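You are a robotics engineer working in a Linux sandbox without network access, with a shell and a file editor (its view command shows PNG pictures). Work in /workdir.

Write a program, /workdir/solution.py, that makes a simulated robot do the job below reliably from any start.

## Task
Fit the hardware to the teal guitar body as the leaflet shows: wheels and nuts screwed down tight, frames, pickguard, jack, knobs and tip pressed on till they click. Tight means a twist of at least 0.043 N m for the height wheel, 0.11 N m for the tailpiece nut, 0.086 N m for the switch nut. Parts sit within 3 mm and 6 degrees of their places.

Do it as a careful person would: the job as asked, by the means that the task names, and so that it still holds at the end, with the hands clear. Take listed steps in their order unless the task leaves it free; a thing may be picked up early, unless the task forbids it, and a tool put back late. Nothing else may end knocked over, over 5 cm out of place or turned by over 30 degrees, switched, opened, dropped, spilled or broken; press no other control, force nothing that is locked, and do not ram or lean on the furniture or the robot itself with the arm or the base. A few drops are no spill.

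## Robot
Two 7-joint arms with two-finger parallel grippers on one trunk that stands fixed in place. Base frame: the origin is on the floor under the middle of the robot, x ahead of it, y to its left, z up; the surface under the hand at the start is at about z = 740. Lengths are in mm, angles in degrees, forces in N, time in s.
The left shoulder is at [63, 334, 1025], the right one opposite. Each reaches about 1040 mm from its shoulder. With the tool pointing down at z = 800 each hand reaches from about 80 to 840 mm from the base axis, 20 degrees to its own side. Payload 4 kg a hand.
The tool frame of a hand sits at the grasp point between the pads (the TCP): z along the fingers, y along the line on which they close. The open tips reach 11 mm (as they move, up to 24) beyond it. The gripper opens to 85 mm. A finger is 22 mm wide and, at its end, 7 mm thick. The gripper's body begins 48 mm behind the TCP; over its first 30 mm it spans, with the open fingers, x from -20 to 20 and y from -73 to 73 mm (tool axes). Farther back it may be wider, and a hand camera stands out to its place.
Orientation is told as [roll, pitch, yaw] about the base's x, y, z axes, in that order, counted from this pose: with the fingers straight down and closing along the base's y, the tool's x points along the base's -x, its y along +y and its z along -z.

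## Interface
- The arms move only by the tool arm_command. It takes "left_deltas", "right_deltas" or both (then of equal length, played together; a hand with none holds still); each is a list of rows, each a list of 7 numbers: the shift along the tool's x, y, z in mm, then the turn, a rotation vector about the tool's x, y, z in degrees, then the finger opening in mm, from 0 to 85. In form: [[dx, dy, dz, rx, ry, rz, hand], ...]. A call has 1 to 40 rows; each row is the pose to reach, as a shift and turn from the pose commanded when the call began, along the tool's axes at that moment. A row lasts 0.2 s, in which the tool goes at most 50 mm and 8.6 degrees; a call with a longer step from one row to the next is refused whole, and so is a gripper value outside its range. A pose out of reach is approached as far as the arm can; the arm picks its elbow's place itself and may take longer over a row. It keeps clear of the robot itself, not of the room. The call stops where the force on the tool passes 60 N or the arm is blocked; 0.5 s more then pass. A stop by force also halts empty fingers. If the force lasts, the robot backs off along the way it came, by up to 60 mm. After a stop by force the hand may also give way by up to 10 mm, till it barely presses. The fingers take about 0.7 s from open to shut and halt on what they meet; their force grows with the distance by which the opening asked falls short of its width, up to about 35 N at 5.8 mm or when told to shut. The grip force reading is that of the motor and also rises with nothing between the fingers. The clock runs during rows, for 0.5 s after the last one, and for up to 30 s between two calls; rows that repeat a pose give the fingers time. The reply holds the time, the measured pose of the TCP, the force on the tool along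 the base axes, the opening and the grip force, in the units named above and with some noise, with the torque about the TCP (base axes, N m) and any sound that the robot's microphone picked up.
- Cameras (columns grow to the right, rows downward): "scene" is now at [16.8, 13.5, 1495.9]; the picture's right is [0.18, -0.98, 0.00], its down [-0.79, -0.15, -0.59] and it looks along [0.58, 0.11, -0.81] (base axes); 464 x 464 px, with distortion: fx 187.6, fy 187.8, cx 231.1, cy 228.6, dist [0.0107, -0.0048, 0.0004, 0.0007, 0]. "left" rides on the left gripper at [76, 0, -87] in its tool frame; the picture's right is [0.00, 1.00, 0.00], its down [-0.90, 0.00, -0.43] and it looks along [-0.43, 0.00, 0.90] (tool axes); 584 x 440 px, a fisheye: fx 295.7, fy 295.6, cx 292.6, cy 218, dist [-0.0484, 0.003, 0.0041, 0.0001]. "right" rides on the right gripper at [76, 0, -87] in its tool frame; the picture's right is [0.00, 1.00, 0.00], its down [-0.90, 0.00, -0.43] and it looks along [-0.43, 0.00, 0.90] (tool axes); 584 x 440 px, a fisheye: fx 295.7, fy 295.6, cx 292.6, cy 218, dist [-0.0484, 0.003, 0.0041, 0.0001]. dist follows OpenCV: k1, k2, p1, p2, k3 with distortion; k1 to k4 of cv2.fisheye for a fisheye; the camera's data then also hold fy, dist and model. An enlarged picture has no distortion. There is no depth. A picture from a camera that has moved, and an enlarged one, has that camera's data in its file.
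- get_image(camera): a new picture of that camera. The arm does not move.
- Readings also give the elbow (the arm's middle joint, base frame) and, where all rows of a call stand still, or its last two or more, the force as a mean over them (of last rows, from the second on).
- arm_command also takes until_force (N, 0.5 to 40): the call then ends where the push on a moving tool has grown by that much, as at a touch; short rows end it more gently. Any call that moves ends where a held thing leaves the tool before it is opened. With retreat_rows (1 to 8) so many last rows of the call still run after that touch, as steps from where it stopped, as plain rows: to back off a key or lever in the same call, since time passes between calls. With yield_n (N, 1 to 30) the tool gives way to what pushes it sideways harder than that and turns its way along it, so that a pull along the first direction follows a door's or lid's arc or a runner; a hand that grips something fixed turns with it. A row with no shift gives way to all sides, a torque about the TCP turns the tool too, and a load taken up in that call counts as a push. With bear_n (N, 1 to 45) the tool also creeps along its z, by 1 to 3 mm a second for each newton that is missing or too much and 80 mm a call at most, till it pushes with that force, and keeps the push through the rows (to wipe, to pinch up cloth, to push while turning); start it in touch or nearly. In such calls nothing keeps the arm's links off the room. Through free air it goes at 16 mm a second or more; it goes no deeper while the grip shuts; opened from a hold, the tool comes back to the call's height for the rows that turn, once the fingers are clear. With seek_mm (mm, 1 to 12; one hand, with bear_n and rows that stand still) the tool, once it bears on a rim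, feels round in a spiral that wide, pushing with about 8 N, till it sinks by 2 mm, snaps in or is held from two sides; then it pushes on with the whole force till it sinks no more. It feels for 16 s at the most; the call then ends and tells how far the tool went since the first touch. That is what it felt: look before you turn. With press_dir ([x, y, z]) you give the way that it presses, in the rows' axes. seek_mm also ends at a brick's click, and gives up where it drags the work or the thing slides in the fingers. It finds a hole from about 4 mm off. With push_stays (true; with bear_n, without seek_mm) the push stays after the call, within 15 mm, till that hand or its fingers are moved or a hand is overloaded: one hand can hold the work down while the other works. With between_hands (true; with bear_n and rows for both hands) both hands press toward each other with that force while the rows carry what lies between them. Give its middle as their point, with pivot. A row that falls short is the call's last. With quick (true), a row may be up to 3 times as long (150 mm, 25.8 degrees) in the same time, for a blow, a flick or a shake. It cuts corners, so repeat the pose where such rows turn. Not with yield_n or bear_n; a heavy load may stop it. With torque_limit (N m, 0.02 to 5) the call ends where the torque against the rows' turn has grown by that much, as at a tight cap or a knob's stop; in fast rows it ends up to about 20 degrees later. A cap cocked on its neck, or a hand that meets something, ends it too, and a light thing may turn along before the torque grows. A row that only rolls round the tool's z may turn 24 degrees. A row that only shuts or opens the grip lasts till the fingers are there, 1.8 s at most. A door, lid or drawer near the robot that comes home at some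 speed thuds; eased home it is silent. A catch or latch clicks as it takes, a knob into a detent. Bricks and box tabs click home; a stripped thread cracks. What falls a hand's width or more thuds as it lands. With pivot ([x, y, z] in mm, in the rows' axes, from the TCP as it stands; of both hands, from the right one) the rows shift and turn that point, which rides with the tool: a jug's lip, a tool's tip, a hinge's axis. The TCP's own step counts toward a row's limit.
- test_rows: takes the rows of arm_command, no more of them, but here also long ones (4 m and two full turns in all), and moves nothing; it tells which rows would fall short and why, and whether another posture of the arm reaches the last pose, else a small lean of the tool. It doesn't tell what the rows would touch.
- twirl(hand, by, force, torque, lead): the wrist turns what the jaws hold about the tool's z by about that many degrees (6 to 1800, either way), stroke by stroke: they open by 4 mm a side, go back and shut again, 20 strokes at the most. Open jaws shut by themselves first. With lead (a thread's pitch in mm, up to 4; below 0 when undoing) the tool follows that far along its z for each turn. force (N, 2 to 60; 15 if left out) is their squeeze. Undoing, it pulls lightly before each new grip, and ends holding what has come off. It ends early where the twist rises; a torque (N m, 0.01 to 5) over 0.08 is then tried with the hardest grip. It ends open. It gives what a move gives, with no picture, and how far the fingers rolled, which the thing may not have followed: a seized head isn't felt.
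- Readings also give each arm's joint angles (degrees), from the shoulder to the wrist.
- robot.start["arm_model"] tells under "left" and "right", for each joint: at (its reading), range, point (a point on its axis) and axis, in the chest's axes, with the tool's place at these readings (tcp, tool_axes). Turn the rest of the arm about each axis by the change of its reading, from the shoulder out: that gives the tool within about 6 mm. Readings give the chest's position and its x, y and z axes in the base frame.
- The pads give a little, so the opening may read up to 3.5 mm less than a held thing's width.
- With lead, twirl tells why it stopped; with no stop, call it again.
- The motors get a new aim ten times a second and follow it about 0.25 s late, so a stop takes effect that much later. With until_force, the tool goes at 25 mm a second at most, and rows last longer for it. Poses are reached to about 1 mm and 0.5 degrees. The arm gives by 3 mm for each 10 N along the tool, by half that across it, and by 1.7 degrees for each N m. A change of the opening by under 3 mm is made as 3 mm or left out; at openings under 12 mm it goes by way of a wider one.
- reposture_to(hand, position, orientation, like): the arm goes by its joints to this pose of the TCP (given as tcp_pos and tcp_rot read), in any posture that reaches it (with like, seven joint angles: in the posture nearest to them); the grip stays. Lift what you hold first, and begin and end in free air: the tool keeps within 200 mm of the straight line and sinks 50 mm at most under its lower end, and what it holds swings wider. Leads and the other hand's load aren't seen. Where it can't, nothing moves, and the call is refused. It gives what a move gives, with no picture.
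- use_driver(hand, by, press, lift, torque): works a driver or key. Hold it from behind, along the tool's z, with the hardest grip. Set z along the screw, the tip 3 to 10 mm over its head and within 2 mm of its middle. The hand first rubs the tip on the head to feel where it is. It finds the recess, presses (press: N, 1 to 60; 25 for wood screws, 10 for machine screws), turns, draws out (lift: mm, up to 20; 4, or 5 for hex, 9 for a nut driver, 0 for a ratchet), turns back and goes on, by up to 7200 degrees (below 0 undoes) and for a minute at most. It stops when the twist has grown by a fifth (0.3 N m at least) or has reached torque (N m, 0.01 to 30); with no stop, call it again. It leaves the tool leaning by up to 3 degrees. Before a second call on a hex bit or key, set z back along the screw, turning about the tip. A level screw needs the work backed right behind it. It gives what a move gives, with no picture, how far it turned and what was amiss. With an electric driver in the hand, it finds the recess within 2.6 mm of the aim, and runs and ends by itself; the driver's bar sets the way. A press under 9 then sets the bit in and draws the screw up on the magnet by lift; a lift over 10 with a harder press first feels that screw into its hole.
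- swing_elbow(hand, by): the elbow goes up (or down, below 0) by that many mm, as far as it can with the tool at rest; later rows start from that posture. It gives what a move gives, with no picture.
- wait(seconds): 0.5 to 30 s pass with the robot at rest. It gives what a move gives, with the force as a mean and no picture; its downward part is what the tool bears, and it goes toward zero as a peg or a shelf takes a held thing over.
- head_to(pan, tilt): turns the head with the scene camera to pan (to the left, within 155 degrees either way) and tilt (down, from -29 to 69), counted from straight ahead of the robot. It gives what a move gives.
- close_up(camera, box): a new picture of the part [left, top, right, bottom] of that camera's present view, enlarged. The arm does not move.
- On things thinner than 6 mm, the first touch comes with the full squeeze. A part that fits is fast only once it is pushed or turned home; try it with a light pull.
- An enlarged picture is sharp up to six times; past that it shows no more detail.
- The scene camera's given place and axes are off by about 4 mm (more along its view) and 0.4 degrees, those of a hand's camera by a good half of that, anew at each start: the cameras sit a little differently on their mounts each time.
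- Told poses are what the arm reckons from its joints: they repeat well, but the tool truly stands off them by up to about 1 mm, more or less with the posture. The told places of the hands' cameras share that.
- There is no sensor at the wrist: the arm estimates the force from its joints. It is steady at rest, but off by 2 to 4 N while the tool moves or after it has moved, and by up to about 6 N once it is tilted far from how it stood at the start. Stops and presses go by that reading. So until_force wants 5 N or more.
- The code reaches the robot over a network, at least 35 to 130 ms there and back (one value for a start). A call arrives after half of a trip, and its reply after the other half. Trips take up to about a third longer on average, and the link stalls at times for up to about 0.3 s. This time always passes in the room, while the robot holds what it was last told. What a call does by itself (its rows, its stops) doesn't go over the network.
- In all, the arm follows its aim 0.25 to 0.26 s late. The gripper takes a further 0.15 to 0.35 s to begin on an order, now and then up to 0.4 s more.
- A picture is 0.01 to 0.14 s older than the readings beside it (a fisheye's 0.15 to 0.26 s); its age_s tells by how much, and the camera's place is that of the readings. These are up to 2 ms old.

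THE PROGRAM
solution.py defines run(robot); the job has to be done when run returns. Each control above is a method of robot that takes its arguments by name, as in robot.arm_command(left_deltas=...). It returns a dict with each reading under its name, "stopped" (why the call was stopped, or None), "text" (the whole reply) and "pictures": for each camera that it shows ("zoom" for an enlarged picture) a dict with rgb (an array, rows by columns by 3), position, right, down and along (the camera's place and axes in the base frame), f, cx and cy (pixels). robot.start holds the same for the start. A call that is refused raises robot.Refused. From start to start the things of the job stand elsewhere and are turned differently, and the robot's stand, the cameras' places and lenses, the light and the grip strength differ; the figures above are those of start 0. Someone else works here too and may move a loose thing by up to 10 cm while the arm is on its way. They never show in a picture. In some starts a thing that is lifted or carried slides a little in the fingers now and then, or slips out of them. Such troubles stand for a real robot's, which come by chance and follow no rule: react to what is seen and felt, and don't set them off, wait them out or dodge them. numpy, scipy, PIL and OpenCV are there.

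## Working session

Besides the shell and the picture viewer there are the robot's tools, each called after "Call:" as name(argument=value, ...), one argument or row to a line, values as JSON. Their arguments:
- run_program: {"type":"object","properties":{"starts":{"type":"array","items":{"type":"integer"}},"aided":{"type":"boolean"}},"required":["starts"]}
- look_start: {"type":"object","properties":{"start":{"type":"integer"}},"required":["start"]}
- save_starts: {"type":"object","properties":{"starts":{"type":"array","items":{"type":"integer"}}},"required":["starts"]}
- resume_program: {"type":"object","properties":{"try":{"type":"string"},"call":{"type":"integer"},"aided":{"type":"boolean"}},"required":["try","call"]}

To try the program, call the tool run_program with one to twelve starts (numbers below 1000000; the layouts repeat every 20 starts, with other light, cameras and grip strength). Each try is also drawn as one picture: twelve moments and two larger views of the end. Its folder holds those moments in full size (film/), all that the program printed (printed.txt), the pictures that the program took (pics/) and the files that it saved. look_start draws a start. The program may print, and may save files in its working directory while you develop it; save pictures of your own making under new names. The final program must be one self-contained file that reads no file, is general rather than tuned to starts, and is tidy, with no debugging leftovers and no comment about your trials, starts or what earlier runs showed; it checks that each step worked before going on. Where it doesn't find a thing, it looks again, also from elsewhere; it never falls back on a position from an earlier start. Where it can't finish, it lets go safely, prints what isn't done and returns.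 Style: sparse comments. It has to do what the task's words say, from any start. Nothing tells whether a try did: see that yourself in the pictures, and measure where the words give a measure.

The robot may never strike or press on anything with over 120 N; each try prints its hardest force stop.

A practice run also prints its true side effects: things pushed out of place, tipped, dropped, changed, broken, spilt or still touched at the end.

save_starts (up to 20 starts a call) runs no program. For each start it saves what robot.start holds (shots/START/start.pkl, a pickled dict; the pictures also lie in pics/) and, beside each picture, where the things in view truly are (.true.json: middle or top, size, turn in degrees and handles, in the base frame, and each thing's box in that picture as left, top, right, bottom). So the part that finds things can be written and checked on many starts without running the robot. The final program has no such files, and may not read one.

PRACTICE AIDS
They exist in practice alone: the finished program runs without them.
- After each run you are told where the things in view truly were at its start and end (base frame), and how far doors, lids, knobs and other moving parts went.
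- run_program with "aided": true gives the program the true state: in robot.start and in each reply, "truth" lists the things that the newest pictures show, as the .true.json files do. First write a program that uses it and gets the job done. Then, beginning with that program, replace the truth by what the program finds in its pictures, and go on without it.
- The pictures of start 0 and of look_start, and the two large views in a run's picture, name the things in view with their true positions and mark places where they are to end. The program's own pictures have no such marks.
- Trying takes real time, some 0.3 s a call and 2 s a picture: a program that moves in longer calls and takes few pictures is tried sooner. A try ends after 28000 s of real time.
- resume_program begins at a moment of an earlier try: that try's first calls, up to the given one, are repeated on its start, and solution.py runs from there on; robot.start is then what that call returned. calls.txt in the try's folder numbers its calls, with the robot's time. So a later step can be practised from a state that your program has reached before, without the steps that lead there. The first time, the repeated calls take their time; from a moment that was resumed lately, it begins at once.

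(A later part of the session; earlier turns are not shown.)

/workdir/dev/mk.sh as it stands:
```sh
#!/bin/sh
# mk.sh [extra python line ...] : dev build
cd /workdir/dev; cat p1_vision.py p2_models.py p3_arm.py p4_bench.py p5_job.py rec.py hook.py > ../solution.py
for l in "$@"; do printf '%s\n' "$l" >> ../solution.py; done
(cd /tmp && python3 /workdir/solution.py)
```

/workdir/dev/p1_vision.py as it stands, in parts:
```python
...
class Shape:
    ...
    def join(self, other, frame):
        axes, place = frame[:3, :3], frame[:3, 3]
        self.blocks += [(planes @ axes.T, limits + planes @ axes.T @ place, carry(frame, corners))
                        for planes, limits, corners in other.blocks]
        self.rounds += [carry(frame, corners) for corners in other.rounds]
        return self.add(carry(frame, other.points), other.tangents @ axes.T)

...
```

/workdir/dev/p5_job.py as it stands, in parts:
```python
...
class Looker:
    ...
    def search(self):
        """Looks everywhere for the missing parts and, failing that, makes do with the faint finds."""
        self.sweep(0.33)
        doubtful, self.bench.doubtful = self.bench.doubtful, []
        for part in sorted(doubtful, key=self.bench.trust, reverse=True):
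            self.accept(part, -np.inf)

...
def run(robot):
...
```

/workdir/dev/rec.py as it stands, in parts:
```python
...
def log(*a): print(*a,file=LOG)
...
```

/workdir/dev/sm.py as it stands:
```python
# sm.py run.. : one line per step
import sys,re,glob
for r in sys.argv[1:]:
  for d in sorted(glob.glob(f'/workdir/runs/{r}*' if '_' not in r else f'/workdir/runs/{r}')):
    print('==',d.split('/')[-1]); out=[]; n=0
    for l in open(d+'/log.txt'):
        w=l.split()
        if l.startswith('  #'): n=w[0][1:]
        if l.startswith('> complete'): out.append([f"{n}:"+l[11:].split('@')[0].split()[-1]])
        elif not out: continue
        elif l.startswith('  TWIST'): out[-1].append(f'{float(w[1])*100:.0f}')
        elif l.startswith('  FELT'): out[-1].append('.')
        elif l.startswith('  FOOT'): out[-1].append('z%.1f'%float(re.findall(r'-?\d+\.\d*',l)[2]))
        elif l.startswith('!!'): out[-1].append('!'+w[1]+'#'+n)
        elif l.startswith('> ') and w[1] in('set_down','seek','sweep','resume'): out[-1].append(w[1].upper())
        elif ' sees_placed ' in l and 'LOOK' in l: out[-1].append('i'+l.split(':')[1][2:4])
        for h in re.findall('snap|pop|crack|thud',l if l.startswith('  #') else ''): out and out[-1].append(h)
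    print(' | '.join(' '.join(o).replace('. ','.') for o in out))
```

Call:
run_program(
  starts=[123],
  aided=true,
)

```text
start 123: the program ran to its end; ended at 252 s after 175 calls; force stops 0; side effects: none; picture: runs/031_start123/film.png
truly, at the start (base frame, mm): cream pickup middle [480.0, -395.0, 753.0], turned 135.0 degrees; black pickup middle [337.0, -293.0, 753.0], turned 63.0 degrees; guitar bridge middle [374.0, 490.0, 747.0], turned 69.0 degrees; tailpiece middle [418.0, 352.0, 748.0], turned 79.0 degrees; control plate middle [581.0, 397.0, 753.0], turned -93.0 degrees; switch ring middle [560.0, -380.0, 753.0], turned -78.0 degrees; pickup frame middle [461.0, -233.0, 744.0], turned -78.0 degrees; pickup frame middle [445.0, -315.0, 744.0], turned -96.0 degrees; height wheel middle [315.0, 572.0, 744.0], turned -128.0 degrees; tailpiece nut middle [514.0, 595.0, 747.0], turned -146.0 degrees; height wheel middle [258.0, 483.0, 744.0], turned -81.0 degrees; tailpiece nut middle [512.0, 341.0, 747.0], turned 155.0 degrees; gold dome knob middle [295.0, 334.0, 749.0], turned 122.0 degrees; gold dome knob middle [482.0, 539.0, 749.0], turned 152.0 degrees; gold dome knob middle [293.0, 619.0, 749.0], turned 76.0 degrees; gold dome knob middle [515.0, 424.0, 749.0], turned 103.0 degrees
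truly, at the end (base frame, mm): cream pickup middle [480.0, -395.0, 753.0], turned 135.0 degrees; black pickup middle [337.0, -293.0, 753.0], turned 63.0 degrees; guitar bridge middle [374.0, 490.0, 747.0], turned 69.0 degrees; tailpiece middle [418.0, 352.0, 748.0], turned 79.0 degrees; control plate middle [581.0, 397.0, 753.0], turned -93.0 degrees; switch ring middle [560.0, -380.0, 753.0], turned -78.0 degrees; pickup frame middle [461.0, -233.0, 744.0], turned -78.0 degrees; pickup frame middle [445.0, -315.0, 744.0], turned -96.0 degrees; height wheel middle [315.0, 572.0, 744.0], turned -128.0 degrees; tailpiece nut middle [514.0, 595.0, 747.0], turned -146.0 degrees; height wheel middle [258.0, 483.0, 744.0], turned -81.0 degrees; tailpiece nut middle [512.0, 341.0, 747.0], turned 155.0 degrees; gold dome knob middle [295.0, 334.0, 749.0], turned 122.0 degrees; gold dome knob middle [482.0, 539.0, 749.0], turned 152.0 degrees; gold dome knob middle [293.0, 619.0, 749.0], turned 76.0 degrees; gold dome knob middle [515.0, 424.0, 749.0], turned 103.0 degrees
```

```bash
cd /workdir/dev && python3 sm.py 031; tail -2 ../runs/031*/log.txt
```

```text
== 031_start123
114:pickguard ...z7.5 snap i86 | 145:jack .z-4.2 i80 snap i77
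END OK
real 229.1736400127411 fitted 2 missing []
```

```bash
cd /workdir/dev && ./mk.sh && mkdir -p v032 && cp p?_*.py v032/
```

```text
(no output)
```

Call:
run_program(
  starts=[123,120,122,125,126,127,129,130,131,132,137,118],
  aided=true,
)

```text
start 123: the program ran to its end; ended at 1429 s after 707 calls; force stops 0; side effects: none; picture: runs/032_start123/film.png
truly, at the start (base frame, mm): cream pickup middle [480.0, -395.0, 753.0], turned 135.0 degrees; black pickup middle [337.0, -293.0, 753.0], turned 63.0 degrees; guitar bridge middle [374.0, 490.0, 747.0], turned 69.0 degrees; tailpiece middle [418.0, 352.0, 748.0], turned 79.0 degrees; control plate middle [581.0, 397.0, 753.0], turned -93.0 degrees; switch ring middle [560.0, -380.0, 753.0], turned -78.0 degrees; pickup frame middle [461.0, -233.0, 744.0], turned -78.0 degrees; pickup frame middle [445.0, -315.0, 744.0], turned -96.0 degrees; height wheel middle [315.0, 572.0, 744.0], turned -128.0 degrees; tailpiece nut middle [514.0, 595.0, 747.0], turned -146.0 degrees; height wheel middle [258.0, 483.0, 744.0], turned -81.0 degrees; tailpiece nut middle [512.0, 341.0, 747.0], turned 155.0 degrees; gold dome knob middle [295.0, 334.0, 749.0], turned 122.0 degrees; gold dome knob middle [482.0, 539.0, 749.0], turned 152.0 degrees; gold dome knob middle [293.0, 619.0, 749.0], turned 76.0 degrees; gold dome knob middle [515.0, 424.0, 749.0], turned 103.0 degrees
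truly, at the end (base frame, mm): cream pickup middle [447.0, 33.0, 788.0], turned 90.0 degrees; black pickup middle [448.0, -54.0, 788.0], turned 90.0 degrees; guitar bridge middle [448.0, 83.0, 804.0], turned 90.0 degrees; tailpiece middle [448.0, 132.0, 798.0], turned 90.0 degrees; control plate middle [345.0, 158.0, 788.0], turned 90.0 degrees; switch ring middle [536.0, -64.0, 788.0], turned -33.0 degrees; pickup frame middle [448.0, 33.0, 791.0], turned -90.0 degrees; pickup frame middle [448.0, -53.0, 791.0], turned -90.0 degrees; height wheel middle [411.0, 83.0, 793.0], turned 139.0 degrees; tailpiece nut middle [489.0, 133.0, 803.0], turned 133.0 degrees; height wheel middle [485.0, 83.0, 793.0], turned -170.0 degrees; tailpiece nut middle [407.0, 133.0, 803.0], turned 103.0 degrees; gold dome knob middle [345.0, 224.0, 799.0], turned 106.0 degrees; gold dome knob middle [345.0, 136.0, 799.0], turned 97.0 degrees; gold dome knob middle [345.0, 180.0, 799.0], turned 1.0 degrees; gold dome knob middle [345.0, 92.0, 799.0], turned 58.0 degrees

start 120: the program ran to its end; ended at 1335 s after 726 calls; force stops 0; side effects: none; picture: runs/032_start120/film.png
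truly, at the start (base frame, mm): cream pickup middle [462.0, -229.0, 753.0], turned -96.0 degrees; black pickup middle [444.0, -316.0, 753.0], turned -84.0 degrees; guitar bridge middle [613.0, 358.0, 747.0], turned -91.0 degrees; tailpiece middle [621.0, 493.0, 748.0], turned 108.0 degrees; control plate middle [723.0, 450.0, 753.0], turned -79.0 degrees; switch ring middle [721.0, -400.0, 753.0], turned -97.0 degrees; pickup frame middle [642.0, -227.0, 744.0], turned -104.0 degrees; pickup frame middle [647.0, -310.0, 744.0], turned -99.0 degrees; height wheel middle [505.0, 376.0, 744.0], turned 58.0 degrees; tailpiece nut middle [435.0, 623.0, 747.0], turned -80.0 degrees; height wheel middle [765.0, 323.0, 744.0], turned 90.0 degrees; tailpiece nut middle [576.0, 557.0, 747.0], turned -78.0 degrees; gold dome knob middle [441.0, 389.0, 749.0], turned 102.0 degrees; gold dome knob middle [491.0, 487.0, 749.0], turned 94.0 degrees; gold dome knob middle [527.0, 561.0, 749.0], turned 73.0 degrees; gold dome knob middle [541.0, 327.0, 749.0], turned 147.0 degrees
truly, at the end (base frame, mm): cream pickup middle [598.0, 32.0, 788.0], turned -90.0 degrees; black pickup middle [598.0, -53.0, 788.0], turned -90.0 degrees; guitar bridge middle [598.0, 82.0, 804.0], turned -90.0 degrees; tailpiece middle [598.0, 132.0, 798.0], turned 90.0 degrees; control plate middle [495.0, 157.0, 788.0], turned -90.0 degrees; switch ring middle [686.0, -64.0, 788.0], turned -63.0 degrees; pickup frame middle [598.0, 32.0, 791.0], turned -90.0 degrees; pickup frame middle [598.0, -54.0, 791.0], turned -90.0 degrees; tailpiece nut middle [557.0, 132.0, 803.0], turned -159.0 degrees; tailpiece nut middle [576.0, 557.0, 747.0], turned -78.0 degrees; gold dome knob middle [495.0, 136.0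, 799.0], turned 72.0 degrees; gold dome knob middle [495.0, 180.0, 799.0], turned 49.0 degrees; gold dome knob middle [495.0, 224.0, 799.0], turned 28.0 degrees; gold dome knob middle [495.0, 92.0, 799.0], turned 116.0 degrees; switch nut middle [686.0, -65.0, 793.0], turned -49.0 degrees; switch tip middle [686.0, -65.0, 810.0], turned 34.0 degrees
SKIPPED tailpiece nut@(41.0, 50.0) the fingers did not close on the tailpiece nut

start 122: the program ran to its end; ended at 1406 s after 670 calls; force stops 0; side effects: none; picture: runs/032_start122/film.png
truly, at the start (base frame, mm): cream pickup middle [394.0, -153.0, 753.0], turned 103.0 degrees; black pickup middle [314.0, -163.0, 753.0], turned 163.0 degrees; guitar bridge middle [428.0, 664.0, 747.0], turned 69.0 degrees; tailpiece middle [454.0, 434.0, 748.0], turned -89.0 degrees; control plate middle [624.0, 504.0, 753.0], turned -79.0 degrees; switch ring middle [652.0, -287.0, 753.0], turned -58.0 degrees; pickup frame middle [542.0, -153.0, 744.0], turned 168.0 degrees; pickup frame middle [502.0, -285.0, 744.0], turned -168.0 degrees; height wheel middle [389.0, 532.0, 744.0], turned 175.0 degrees; tailpiece nut middle [827.0, 480.0, 747.0], turned -49.0 degrees; height wheel middle [332.0, 559.0, 744.0], turned -41.0 degrees; tailpiece nut middle [343.0, 494.0, 747.0], turned -35.0 degrees; gold dome knob middle [557.0, 632.0, 749.0], turned 133.0 degrees; gold dome knob middle [307.0, 333.0, 749.0], turned -11.0 degrees; gold dome knob middle [423.0, 479.0, 749.0], turned 112.0 degrees; gold dome knob middle [485.0, 593.0, 749.0], turned 31.0 degrees
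truly, at the end (base frame, mm): cream pickup middle [498.0, 132.0, 788.0], turned 91.0 degrees; black pickup middle [498.0, 47.0, 788.0], turned 91.0 degrees; guitar bridge middle [497.0, 183.0, 804.0], turned 90.0 degrees; tailpiece middle [498.0, 232.0, 798.0], turned -90.0 degrees; control plate middle [395.0, 258.0, 788.0], turned -90.0 degrees; switch ring middle [586.0, 35.0, 788.0], turned -29.0 degrees; pickup frame middle [498.0, 132.0, 791.0], turned 90.0 degrees; pickup frame middle [498.0, 46.0, 791.0], turned -90.0 degrees; height wheel middle [461.0, 182.0, 793.0], turned 115.0 degrees; tailpiece nut middle [539.0, 232.0, 803.0], turned 131.0 degrees; height wheel middle [535.0, 182.0, 793.0], turned -100.0 degrees; tailpiece nut middle [457.0, 232.0, 803.0], turned -98.0 degrees; gold dome knob middle [395.0, 280.0, 799.0], turned 87.0 degrees; gold dome knob middle [395.0, 324.0, 799.0], turned -24.0 degrees; gold dome knob middle [395.0, 192.0, 799.0], turned 68.0 degrees; gold dome knob middle [395.0, 236.0, 799.0], turned -14.0 degrees

start 125: the program ran to its end; ended at 1349 s after 655 calls; force stops 0; side effects: none; picture: runs/032_start125/film.png
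truly, at the start (base frame, mm): cream pickup middle [522.0, -189.0, 753.0], turned -27.0 degrees; black pickup middle [378.0, -188.0, 753.0], turned 128.0 degrees; guitar bridge middle [399.0, 473.0, 747.0], turned 173.0 degrees; tailpiece middle [440.0, 637.0, 748.0], turned 73.0 degrees; control plate middle [576.0, 449.0, 753.0], turned -92.0 degrees; switch ring middle [675.0, -328.0, 753.0], turned -81.0 degrees; pickup frame middle [748.0, -273.0, 744.0], turned -15.0 degrees; pickup frame middle [505.0, -315.0, 744.0], turned 100.0 degrees; height wheel middle [456.0, 579.0, 744.0], turned -81.0 degrees; tailpiece nut middle [745.0, 527.0, 747.0], turned -82.0 degrees; height wheel middle [637.0, 392.0, 744.0], turned 98.0 degrees; tailpiece nut middle [455.0, 423.0, 747.0], turned 141.0 degrees; gold dome knob middle [706.0, 328.0, 749.0], turned 173.0 degrees; gold dome knob middle [507.0, 507.0, 749.0], turned 55.0 degrees; gold dome knob middle [463.0, 511.0, 749.0], turned -89.0 degrees; gold dome knob middle [351.0, 480.0, 749.0], turned 44.0 degrees
truly, at the end (base frame, mm): cream pickup middle [498.0, 83.0, 788.0], turned 90.0 degrees; black pickup middle [498.0, -4.0, 788.0], turned 90.0 degrees; guitar bridge middle [498.0, 132.0, 804.0], turned 90.0 degrees; tailpiece middle [498.0, 182.0, 798.0], turned 90.0 degrees; control plate middle [395.0, 208.0, 788.0], turned 90.0 degrees; switch ring middle [586.0, -14.0, 788.0], turned -51.0 degrees; pickup frame middle [498.0, -4.0, 791.0], turned -90.0 degrees; pickup frame middle [498.0, 82.0, 791.0], turned 90.0 degrees; height wheel middle [535.0, 132.0, 793.0], turned -141.0 degrees; tailpiece nut middle [539.0, 182.0, 803.0], turned -126.0 degrees; height wheel middle [461.0, 132.0, 793.0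], turned 68.0 degrees; tailpiece nut middle [457.0, 182.0, 803.0], turned 98.0 degrees; gold dome knob middle [395.0, 186.0, 799.0], turned 158.0 degrees; gold dome knob middle [395.0, 230.0, 799.0], turned 25.0 degrees; gold dome knob middle [395.0, 142.0, 799.0], turned -135.0 degrees; gold dome knob middle [395.0, 274.0, 799.0], turned 15.0 degrees

start 126: the program ran to its end; ended at 1397 s after 665 calls; force stops 0; side effects: none; picture: runs/032_start126/film.png
truly, at the start (base frame, mm): cream pickup middle [460.0, -331.0, 753.0], turned -85.0 degrees; black pickup middle [467.0, -446.0, 753.0], turned -86.0 degrees; guitar bridge middle [653.0, 434.0, 747.0], turned -150.0 degrees; tailpiece middle [556.0, 354.0, 748.0], turned 63.0 degrees; control plate middle [723.0, 296.0, 753.0], turned -90.0 degrees; switch ring middle [708.0, -491.0, 753.0], turned -111.0 degrees; pickup frame middle [636.0, -341.0, 744.0], turned -32.0 degrees; pickup frame middle [612.0, -464.0, 744.0], turned -155.0 degrees; height wheel middle [534.0, 236.0, 744.0], turned -16.0 degrees; tailpiece nut middle [429.0, 513.0, 747.0], turned -76.0 degrees; height wheel middle [788.0, 230.0, 744.0], turned -175.0 degrees; tailpiece nut middle [418.0, 362.0, 747.0], turned 172.0 degrees; gold dome knob middle [646.0, 258.0, 749.0], turned 43.0 degrees; gold dome knob middle [526.0, 438.0, 749.0], turned -3.0 degrees; gold dome knob middle [464.0, 292.0, 749.0], turned -54.0 degrees; gold dome knob middle [424.0, 408.0, 749.0], turned 15.0 degrees
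truly, at the end (base frame, mm): cream pickup middle [598.0, -67.0, 788.0], turned -90.0 degrees; black pickup middle [599.0, -153.0, 788.0], turned -90.0 degrees; guitar bridge middle [598.0, -18.0, 804.0], turned -90.0 degrees; tailpiece middle [598.0, 32.0, 798.0], turned 90.0 degrees; control plate middle [495.0, 58.0, 788.0], turned 90.0 degrees; switch ring middle [687.0, -164.0, 788.0], turned -78.0 degrees; pickup frame middle [598.0, -154.0, 791.0], turned -90.0 degrees; pickup frame middle [598.0, -68.0, 791.0], turned -90.0 degrees; height wheel middle [561.0, -18.0, 793.0], turned -45.0 degrees; tailpiece nut middle [557.0, 32.0, 803.0], turned -163.0 degrees; height wheel middle [635.0, -18.0, 793.0], turned 155.0 degrees; tailpiece nut middle [639.0, 32.0, 803.0], turned 126.0 degrees; gold dome knob middle [495.0, 36.0, 799.0], turned 28.0 degrees; gold dome knob middle [495.0, 124.0, 799.0], turned -33.0 degrees; gold dome knob middle [495.0, -8.0, 799.0], turned -84.0 degrees; gold dome knob middle [495.0, 80.0, 799.0], turned -30.0 degrees

start 127: the program ran to its end; ended at 2392 s after 1411 calls; force stops 0; side effects: none; picture: runs/032_start127/film.png
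truly, at the start (base frame, mm): cream pickup middle [543.0, -270.0, 753.0], turned -90.0 degrees; black pickup middle [418.0, -351.0, 753.0], turned -173.0 degrees; guitar bridge middle [637.0, 395.0, 747.0], turned -57.0 degrees; tailpiece middle [647.0, 493.0, 748.0], turned -16.0 degrees; control plate middle [748.0, 386.0, 753.0], turned -102.0 degrees; switch ring middle [718.0, -422.0, 753.0], turned -76.0 degrees; pickup frame middle [849.0, -385.0, 744.0], turned 12.0 degrees; pickup frame middle [573.0, -404.0, 744.0], turned 94.0 degrees; height wheel middle [436.0, 310.0, 744.0], turned 50.0 degrees; tailpiece nut middle [506.0, 466.0, 747.0], turned 33.0 degrees; height wheel middle [511.0, 510.0, 744.0], turned -153.0 degrees; tailpiece nut middle [573.0, 503.0, 747.0], turned -166.0 degrees; gold dome knob middle [479.0, 381.0, 749.0], turned -29.0 degrees; gold dome knob middle [403.0, 258.0, 749.0], turned 60.0 degrees; gold dome knob middle [662.0, 295.0, 749.0], turned -88.0 degrees; gold dome knob middle [557.0, 315.0, 749.0], turned -134.0 degrees
truly, at the end (base frame, mm): cream pickup middle [598.0, -17.0, 788.0], turned -89.0 degrees; black pickup middle [598.0, -104.0, 788.0], turned -90.0 degrees; guitar bridge middle [598.0, 32.0, 804.0], turned -90.0 degrees; tailpiece middle [598.0, 82.0, 798.0], turned -90.0 degrees; control plate middle [495.0, 108.0, 788.0], turned 90.0 degrees; switch ring middle [686.0, -115.0, 788.0], turned -47.0 degrees; pickup frame middle [606.0, -97.0, 802.0], turned 79.0 degrees; pickup frame middle [598.0, -18.0, 791.0], turned 90.0 degrees; height wheel middle [561.0, 32.0, 793.0], turned 17.0 degrees; tailpiece nut middle [557.0, 82.0, 803.0], turned -23.0 degrees; height wheel middle [635.0, 32.0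, 793.0], turned 135.0 degrees; tailpiece nut middle [639.0, 82.0, 803.0], turned 136.0 degrees; gold dome knob middle [495.0, 130.0, 799.0], turned -59.0 degrees; gold dome knob middle [495.0, 174.0, 799.0], turned 44.0 degrees; gold dome knob middle [495.0, 86.0, 799.0], turned -103.0 degrees; gold dome knob middle [495.0, 42.0, 799.0], turned -164.0 degrees
SKIPPED pickup frame@(0.0, -50.0) the pickup frame slipped from the fingers
SKIPPED pickup frame@(0.0, -136.0) the pickup frame was not found

start 129: the program ran to its end; ended at 1513 s after 784 calls; force stops 0; side effects: none; picture: runs/032_start129/film.png
truly, at the start (base frame, mm): cream pickup middle [415.0, -266.0, 753.0], turned -179.0 degrees; black pickup middle [345.0, -253.0, 753.0], turned -176.0 degrees; guitar bridge middle [479.0, 604.0, 747.0], turned -7.0 degrees; tailpiece middle [357.0, 528.0, 748.0], turned -85.0 degrees; control plate middle [621.0, 502.0, 753.0], turned -60.0 degrees; switch ring middle [712.0, -206.0, 753.0], turned -109.0 degrees; pickup frame middle [490.0, -162.0, 744.0], turned -87.0 degrees; pickup frame middle [521.0, -245.0, 744.0], turned -60.0 degrees; height wheel middle [535.0, 591.0, 744.0], turned 116.0 degrees; tailpiece nut middle [486.0, 531.0, 747.0], turned -169.0 degrees; height wheel middle [363.0, 476.0, 744.0], turned -100.0 degrees; tailpiece nut middle [354.0, 438.0, 747.0], turned 107.0 degrees; gold dome knob middle [710.0, 544.0, 749.0], turned -86.0 degrees; gold dome knob middle [528.0, 408.0, 749.0], turned 31.0 degrees; gold dome knob middle [445.0, 454.0, 749.0], turned -117.0 degrees; gold dome knob middle [401.0, 429.0, 749.0], turned -146.0 degrees
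truly, at the end (base frame, mm): cream pickup middle [499.0, 83.0, 788.0], turned -90.0 degrees; black pickup middle [498.0, -3.0, 788.0], turned -90.0 degrees; guitar bridge middle [497.0, 132.0, 804.0], turned -90.0 degrees; tailpiece middle [498.0, 182.0, 798.0], turned -90.0 degrees; control plate middle [395.0, 208.0, 788.0], turned -90.0 degrees; switch ring middle [587.0, -14.0, 788.0], turned -74.0 degrees; pickup frame middle [498.0, 82.0, 791.0], turned -90.0 degrees; pickup frame middle [498.0, -4.0, 791.0], turned -90.0 degrees; height wheel middle [461.0, 132.0, 793.0], turned 56.0 degrees; tailpiece nut middle [457.0, 182.0, 803.0], turned 133.0 degrees; tailpiece nut middle [539.0, 182.0, 803.0], turned 40.0 degrees; gold dome knob middle [395.0, 230.0, 799.0], turned -117.0 degrees; gold dome knob middle [395.0, 142.0, 799.0], turned 2.0 degrees; gold dome knob middle [395.0, 186.0, 799.0], turned -147.0 degrees; gold dome knob middle [395.0, 274.0, 799.0], turned -163.0 degrees; switch nut middle [586.0, -15.0, 793.0], turned 31.0 degrees

start 130: the program ran to its end; ended at 1413 s after 675 calls; force stops 0; side effects: none; picture: runs/032_start130/film.png
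truly, at the start (base frame, mm): cream pickup middle [378.0, -263.0, 753.0], turned 29.0 degrees; black pickup middle [478.0, -282.0, 753.0], turned -120.0 degrees; guitar bridge middle [417.0, 509.0, 747.0], turned 1.0 degrees; tailpiece middle [521.0, 359.0, 748.0], turned -148.0 degrees; control plate middle [675.0, 369.0, 753.0], turned -89.0 degrees; switch ring middle [590.0, -444.0, 753.0], turned -90.0 degrees; pickup frame middle [505.0, -389.0, 744.0], turned 73.0 degrees; pickup frame middle [577.0, -283.0, 744.0], turned -21.0 degrees; height wheel middle [597.0, 316.0, 744.0], turned -52.0 degrees; tailpiece nut middle [726.0, 335.0, 747.0], turned 48.0 degrees; height wheel middle [467.0, 472.0, 744.0], turned -108.0 degrees; tailpiece nut middle [538.0, 491.0, 747.0], turned -71.0 degrees; gold dome knob middle [442.0, 361.0, 749.0], turned -105.0 degrees; gold dome knob middle [620.0, 510.0, 749.0], turned 62.0 degrees; gold dome knob middle [439.0, 318.0, 749.0], turned 8.0 degrees; gold dome knob middle [619.0, 370.0, 749.0], turned 116.0 degrees
truly, at the end (base frame, mm): cream pickup middle [548.0, -17.0, 788.0], turned 90.0 degrees; black pickup middle [548.0, -104.0, 788.0], turned -90.0 degrees; guitar bridge middle [548.0, 32.0, 804.0], turned -90.0 degrees; tailpiece middle [548.0, 82.0, 798.0], turned -90.0 degrees; control plate middle [445.0, 107.0, 788.0], turned 90.0 degrees; switch ring middle [636.0, -115.0, 788.0], turned -61.0 degrees; pickup frame middle [548.0, -18.0, 791.0], turned 90.0 degrees; pickup frame middle [548.0, -104.0, 791.0], turned -90.0 degrees; height wheel middle [511.0, 32.0, 793.0], turned -83.0 degrees; tailpiece nut middle [507.0, 82.0, 803.0], turned 0.0 degrees; height wheel middle [585.0, 32.0, 793.0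], turned -167.0 degrees; tailpiece nut middle [589.0, 82.0, 803.0], turned -136.0 degrees; gold dome knob middle [445.0, 86.0, 799.0], turned -134.0 degrees; gold dome knob middle [445.0, 174.0, 799.0], turned 18.0 degrees; gold dome knob middle [445.0, 42.0, 799.0], turned -22.0 degrees; gold dome knob middle [445.0, 130.0, 799.0], turned 87.0 degrees

start 131: the program ran to its end; ended at 1526 s after 748 calls; force stops 0; side effects: none; picture: runs/032_start131/film.png
truly, at the start (base frame, mm): cream pickup middle [519.0, -201.0, 753.0], turned 170.0 degrees; black pickup middle [429.0, -209.0, 753.0], turned 35.0 degrees; guitar bridge middle [505.0, 492.0, 747.0], turned -159.0 degrees; tailpiece middle [513.0, 610.0, 748.0], turned -44.0 degrees; control plate middle [734.0, 473.0, 753.0], turned -89.0 degrees; switch ring middle [710.0, -326.0, 753.0], turned -100.0 degrees; pickup frame middle [830.0, -246.0, 744.0], turned 102.0 degrees; pickup frame middle [615.0, -309.0, 744.0], turned -113.0 degrees; height wheel middle [596.0, 494.0, 744.0], turned -168.0 degrees; tailpiece nut middle [811.0, 321.0, 747.0], turned -148.0 degrees; height wheel middle [645.0, 420.0, 744.0], turned -154.0 degrees; tailpiece nut middle [617.0, 364.0, 747.0], turned 160.0 degrees; gold dome knob middle [786.0, 437.0, 749.0], turned 42.0 degrees; gold dome knob middle [558.0, 439.0, 749.0], turned -106.0 degrees; gold dome knob middle [406.0, 582.0, 749.0], turned 10.0 degrees; gold dome knob middle [635.0, 619.0, 749.0], turned -30.0 degrees
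truly, at the end (base frame, mm): cream pickup middle [598.0, 82.0, 788.0], turned -90.0 degrees; black pickup middle [598.0, -4.0, 788.0], turned 90.0 degrees; guitar bridge middle [597.0, 132.0, 804.0], turned 90.0 degrees; tailpiece middle [598.0, 182.0, 798.0], turned -90.0 degrees; control plate middle [495.0, 208.0, 788.0], turned -90.0 degrees; switch ring middle [686.0, -15.0, 788.0], turned -87.0 degrees; pickup frame middle [598.0, -4.0, 791.0], turned 90.0 degrees; pickup frame middle [598.0, 82.0, 791.0], turned -89.0 degrees; height wheel middle [561.0, 132.0, 793.0], turned 147.0 degrees; tailpiece nut middle [639.0, 182.0, 803.0], turned -168.0 degrees; height wheel middle [635.0, 132.0, 793.0], turned 158.0 degrees; tailpiece nut middle [557.0, 182.0, 803.0], turned 97.0 degrees; gold dome knob middle [495.0, 230.0, 799.0], turned 27.0 degrees; gold dome knob middle [495.0, 142.0, 799.0], turned -152.0 degrees; gold dome knob middle [495.0, 274.0, 799.0], turned -78.0 degrees; gold dome knob middle [495.0, 186.0, 799.0], turned -74.0 degrees

start 132: the program ran to its end; ended at 1691 s after 843 calls; force stops 0; side effects: none; picture: runs/032_start132/film.png
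truly, at the start (base frame, mm): cream pickup middle [330.0, -315.0, 753.0], turned -153.0 degrees; black pickup middle [526.0, -194.0, 753.0], turned 118.0 degrees; guitar bridge middle [549.0, 411.0, 747.0], turned 13.0 degrees; tailpiece middle [439.0, 479.0, 748.0], turned 79.0 degrees; control plate middle [618.0, 499.0, 753.0], turned -89.0 degrees; switch ring middle [613.0, -342.0, 753.0], turned -121.0 degrees; pickup frame middle [784.0, -227.0, 744.0], turned 31.0 degrees; pickup frame middle [457.0, -292.0, 744.0], turned 0.0 degrees; height wheel middle [399.0, 381.0, 744.0], turned -70.0 degrees; tailpiece nut middle [344.0, 408.0, 747.0], turned 123.0 degrees; height wheel middle [348.0, 608.0, 744.0], turned -79.0 degrees; tailpiece nut middle [310.0, 657.0, 747.0], turned 164.0 degrees; gold dome knob middle [528.0, 534.0, 749.0], turned 77.0 degrees; gold dome knob middle [411.0, 556.0, 749.0], turned -33.0 degrees; gold dome knob middle [680.0, 555.0, 749.0], turned -88.0 degrees; gold dome knob middle [445.0, 407.0, 749.0], turned -131.0 degrees
truly, at the end (base frame, mm): cream pickup middle [498.0, 82.0, 788.0], turned -90.0 degrees; black pickup middle [497.0, -4.0, 788.0], turned 90.0 degrees; guitar bridge middle [498.0, 132.0, 804.0], turned 90.0 degrees; tailpiece middle [498.0, 182.0, 798.0], turned 90.0 degrees; control plate middle [395.0, 207.0, 788.0], turned 90.0 degrees; switch ring middle [585.0, -15.0, 788.0], turned -76.0 degrees; pickup frame middle [498.0, -4.0, 791.0], turned 89.0 degrees; pickup frame middle [498.0, 82.0, 791.0], turned -90.0 degrees; height wheel middle [535.0, 132.0, 793.0], turned -114.0 degrees; tailpiece nut middle [539.0, 182.0, 803.0], turned 95.0 degrees; height wheel middle [461.0, 132.0, 793.0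], turned -154.0 degrees; tailpiece nut middle [457.0, 182.0, 803.0], turned 75.0 degrees; gold dome knob middle [395.0, 230.0, 799.0], turned 31.0 degrees; gold dome knob middle [395.0, 142.0, 799.0], turned -121.0 degrees; gold dome knob middle [395.0, 274.0, 799.0], turned -119.0 degrees; gold dome knob middle [395.0, 186.0, 799.0], turned -163.0 degrees
SKIPPED control plate@(-103.0, 75.5) there is no room to set the control plate down

start 137: the program ran to its end; ended at 1422 s after 684 calls; force stops 0; side effects: none; picture: runs/032_start137/film.png
truly, at the start (base frame, mm): cream pickup middle [746.0, -368.0, 753.0], turned -92.0 degrees; black pickup middle [405.0, -289.0, 753.0], turned 155.0 degrees; guitar bridge middle [508.0, 407.0, 747.0], turned -40.0 degrees; tailpiece middle [714.0, 370.0, 748.0], turned -27.0 degrees; control plate middle [630.0, 359.0, 753.0], turned -86.0 degrees; switch ring middle [694.0, -437.0, 753.0], turned -120.0 degrees; pickup frame middle [527.0, -284.0, 744.0], turned -81.0 degrees; pickup frame middle [508.0, -364.0, 744.0], turned -91.0 degrees; height wheel middle [331.0, 281.0, 744.0], turned 90.0 degrees; tailpiece nut middle [403.0, 418.0, 747.0], turned -17.0 degrees; height wheel middle [464.0, 339.0, 744.0], turned -102.0 degrees; tailpiece nut middle [361.0, 464.0, 747.0], turned 133.0 degrees; gold dome knob middle [445.0, 473.0, 749.0], turned -49.0 degrees; gold dome knob middle [299.0, 239.0, 749.0], turned -85.0 degrees; gold dome knob middle [563.0, 283.0, 749.0], turned -65.0 degrees; gold dome knob middle [441.0, 297.0, 749.0], turned -58.0 degrees
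truly, at the end (base frame, mm): cream pickup middle [498.0, -17.0, 788.0], turned -90.0 degrees; black pickup middle [498.0, -104.0, 788.0], turned 90.0 degrees; guitar bridge middle [498.0, 32.0, 804.0], turned -90.0 degrees; tailpiece middle [499.0, 82.0, 798.0], turned -90.0 degrees; control plate middle [395.0, 108.0, 788.0], turned 90.0 degrees; switch ring middle [587.0, -115.0, 788.0], turned -71.0 degrees; pickup frame middle [498.0, -18.0, 791.0], turned -90.0 degrees; pickup frame middle [498.0, -104.0, 791.0], turned -90.0 degrees; height wheel middle [535.0, 32.0, 793.0], turned 61.0 degrees; tailpiece nut middle [457.0, 82.0, 803.0], turned -110.0 degrees; height wheel middle [461.0, 32.0, 793.0], turned -147.0 degrees; tailpiece nut middle [539.0, 82.0, 803.0], turned 70.0 degrees; gold dome knob middle [395.0, 130.0, 799.0], turned -94.0 degrees; gold dome knob middle [395.0, 174.0, 799.0], turned -87.0 degrees; gold dome knob middle [395.0, 86.0, 799.0], turned -95.0 degrees; gold dome knob middle [395.0, 42.0, 799.0], turned -88.0 degrees

start 118: the program ran to its end; ended at 1410 s after 678 calls; force stops 0; side effects: none; picture: runs/032_start118/film.png
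truly, at the start (base frame, mm): cream pickup middle [388.0, -283.0, 753.0], turned 159.0 degrees; black pickup middle [467.0, -299.0, 753.0], turned 93.0 degrees; guitar bridge middle [424.0, 329.0, 747.0], turned -167.0 degrees; tailpiece middle [490.0, 392.0, 748.0], turned 10.0 degrees; control plate middle [669.0, 346.0, 753.0], turned -90.0 degrees; switch ring middle [547.0, -426.0, 753.0], turned -63.0 degrees; pickup frame middle [605.0, -311.0, 744.0], turned -91.0 degrees; pickup frame middle [852.0, -366.0, 744.0], turned -84.0 degrees; height wheel middle [396.0, 440.0, 744.0], turned -134.0 degrees; tailpiece nut middle [380.0, 326.0, 747.0], turned -113.0 degrees; height wheel middle [616.0, 335.0, 744.0], turned -132.0 degrees; tailpiece nut middle [722.0, 310.0, 747.0], turned 14.0 degrees; gold dome knob middle [575.0, 308.0, 749.0], turned 160.0 degrees; gold dome knob middle [416.0, 534.0, 749.0], turned 59.0 degrees; gold dome knob middle [464.0, 546.0, 749.0], turned -20.0 degrees; gold dome knob middle [459.0, 480.0, 749.0], turned 13.0 degrees
truly, at the end (base frame, mm): cream pickup middle [548.0, -17.0, 788.0], turned 90.0 degrees; black pickup middle [548.0, -103.0, 788.0], turned 90.0 degrees; guitar bridge middle [548.0, 32.0, 804.0], turned 90.0 degrees; tailpiece middle [548.0, 82.0, 798.0], turned 90.0 degrees; control plate middle [445.0, 108.0, 788.0], turned 90.0 degrees; switch ring middle [637.0, -115.0, 788.0], turned -24.0 degrees; pickup frame middle [548.0, -18.0, 791.0], turned -90.0 degrees; pickup frame middle [548.0, -104.0, 791.0], turned -89.0 degrees; height wheel middle [585.0, 32.0, 793.0], turned 166.0 degrees; tailpiece nut middle [589.0, 82.0, 803.0], turned -148.0 degrees; height wheel middle [511.0, 32.0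, 793.0], turned -163.0 degrees; tailpiece nut middle [507.0, 82.0, 803.0], turned -40.0 degrees; gold dome knob middle [445.0, 42.0, 799.0], turned 132.0 degrees; gold dome knob middle [445.0, 130.0, 799.0], turned 0.0 degrees; gold dome knob middle [445.0, 174.0, 799.0], turned -62.0 degrees; gold dome knob middle [445.0, 86.0, 799.0], turned -31.0 degrees
```

```bash
cd /workdir/dev && cat > tr.py <<'E'
# tr.py run : only the steps with trouble
import subprocess,sys,re
for l in subprocess.run(['python3','/workdir/dev/sm.py',*sys.argv[1:]],capture_output=True,text=True).stdout.splitlines():
    if l.startswith('=='): print(l[3:],end=': '); d=l[3:]; continue
    print(' | '.join(s for s in l.split(' | ') if re.search(r'!|\.{5}|pop|crack|thud',s)), '//',open(f'/workdir/runs/{d}/log.txt').readlines()[-1].strip()[:60])
E
python3 tr.py 032
```

```text
032_start118: 449:plate !pick#457 SEEK .z2.5 i82 // real 2311.6301431655884 fitted 20 missing []
032_start120: 267:nut !pick#270 SEEK SWEEP !pick#297 SEEK !pick#304 SEEK !pick#312 SEEK !pick#322 SEEK !pick#325 SEEK !pick#328 SEEK !pick#343 // real 2150.680850982666 fitted 19 missing []
032_start122:  // real 2257.9462220668793 fitted 20 missing []
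032_start123: 519:knob .......z3.2 snap i74 // real 2333.102001428604 fitted 20 missing []
032_start125:  // real 2165.16131401062 fitted 20 missing []
032_start126:  // real 2269.921624660492 fitted 20 missing []
032_start127: 382:frame !insert#397 SEEK SET_DOWN .z-44.5 ................!insert#480 SET_DOWN .z-43.3 ...........snap .....!insert#547 SET_DOWN .z-46.8 ................!insert#614 SET_DOWN .z-47.5 ................!insert#681 SET_DOWN .z-47.3 ................!insert#748 SET_DOWN !lay#750 | 751:frame SEEK SWEEP SWEEP SWEEP SWEEP SWEEP SWEEP SWEEP SWEEP !complete#1125 | 1354:tip !insert#1363 SEEK SET_DOWN z-46.1 .z19.3 snap i79 // real 3610.97402715683 fitted 18 missing ['pickup frame']
032_start129: 253:nut !insert#262 SEEK !pick#272 SEEK !pick#283 SEEK !pick#293 SEEK SWEEP !pick#310 SEEK SWEEP .z16.7 2 20 4 -2 1 14 14 4 i79 | 506:jack ..z-5.8 i81 snap !press#536 RESUME i82 i77 | 570:knob .......z3.4 snap i73 // real 2486.780178308487 fitted 20 missing []
032_start130: 412:jack .......z-4.4 i78 snap i75 // real 2291.777134180069 fitted 20 missing []
032_start131: 109:wheel !pick#116 SEEK .z4.1 1 5 7 29 28 18 13 28 i79 | 432:jack SET_DOWN !lay#441 SEEK ....z-4.4 snap i76 | 521:knob !insert#530 SEEK .......z3.8 snap i71 // real 2437.9903683662415 fitted 20 missing []
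032_start132: 219:bridge !pick#227 SEEK .z10.2 i84 | 486:plate !insert#496 SEEK SWEEP ................!insert#614 SET_DOWN !set_down#615 SET_DOWN !set_down#615 SET_DOWN !set_down#615 SET_DOWN !set_down#615 SET_DOWN !set_down#615 SET_DOWN !set_down#615 .z14.1 | 647:knob .........z3.6 snap i72 // real 2633.0728747844696 fitted 19 missing ['control plate']
032_start137:  // real 2307.8952565193176 fitted 20 missing []
```

```bash
cd /workdir; ls dev; wc -l dev/p?_*.py
```

```text
M_left.pkl
M_right.pkl
ba.py
ba2.py
base.py
bodies.pkl
bodyfind.py
cal0.pkl
cl.sh
dbg.py
dims.py
ds.py
e1.py
e2.py
e3.py
e4.py
e5.py
e6.py
e7.py
e8.py
ed.py
ev.sh
ex.py
fake.py
fe.py
hd.py
hook.py
ih.py
lg.sh
mk.sh
nt.py
p1_vision.py
p2_models.py
p3_arm.py
p4_bench.py
p5_job.py
q7.py
rec.py
rg.sh
rz.py
sc.py
sm.py
st.py
t.py
t2.py
t3.py
tc.sh
tn.py
tr.py
truth0.pkl
v023
v032
vw.py
x1.py
x2.py
x3.py
x4.py
x5.py
  380 dev/p1_vision.py
  298 dev/p2_models.py
  197 dev/p3_arm.py
  209 dev/p4_bench.py
  502 dev/p5_job.py
 1586 total
```

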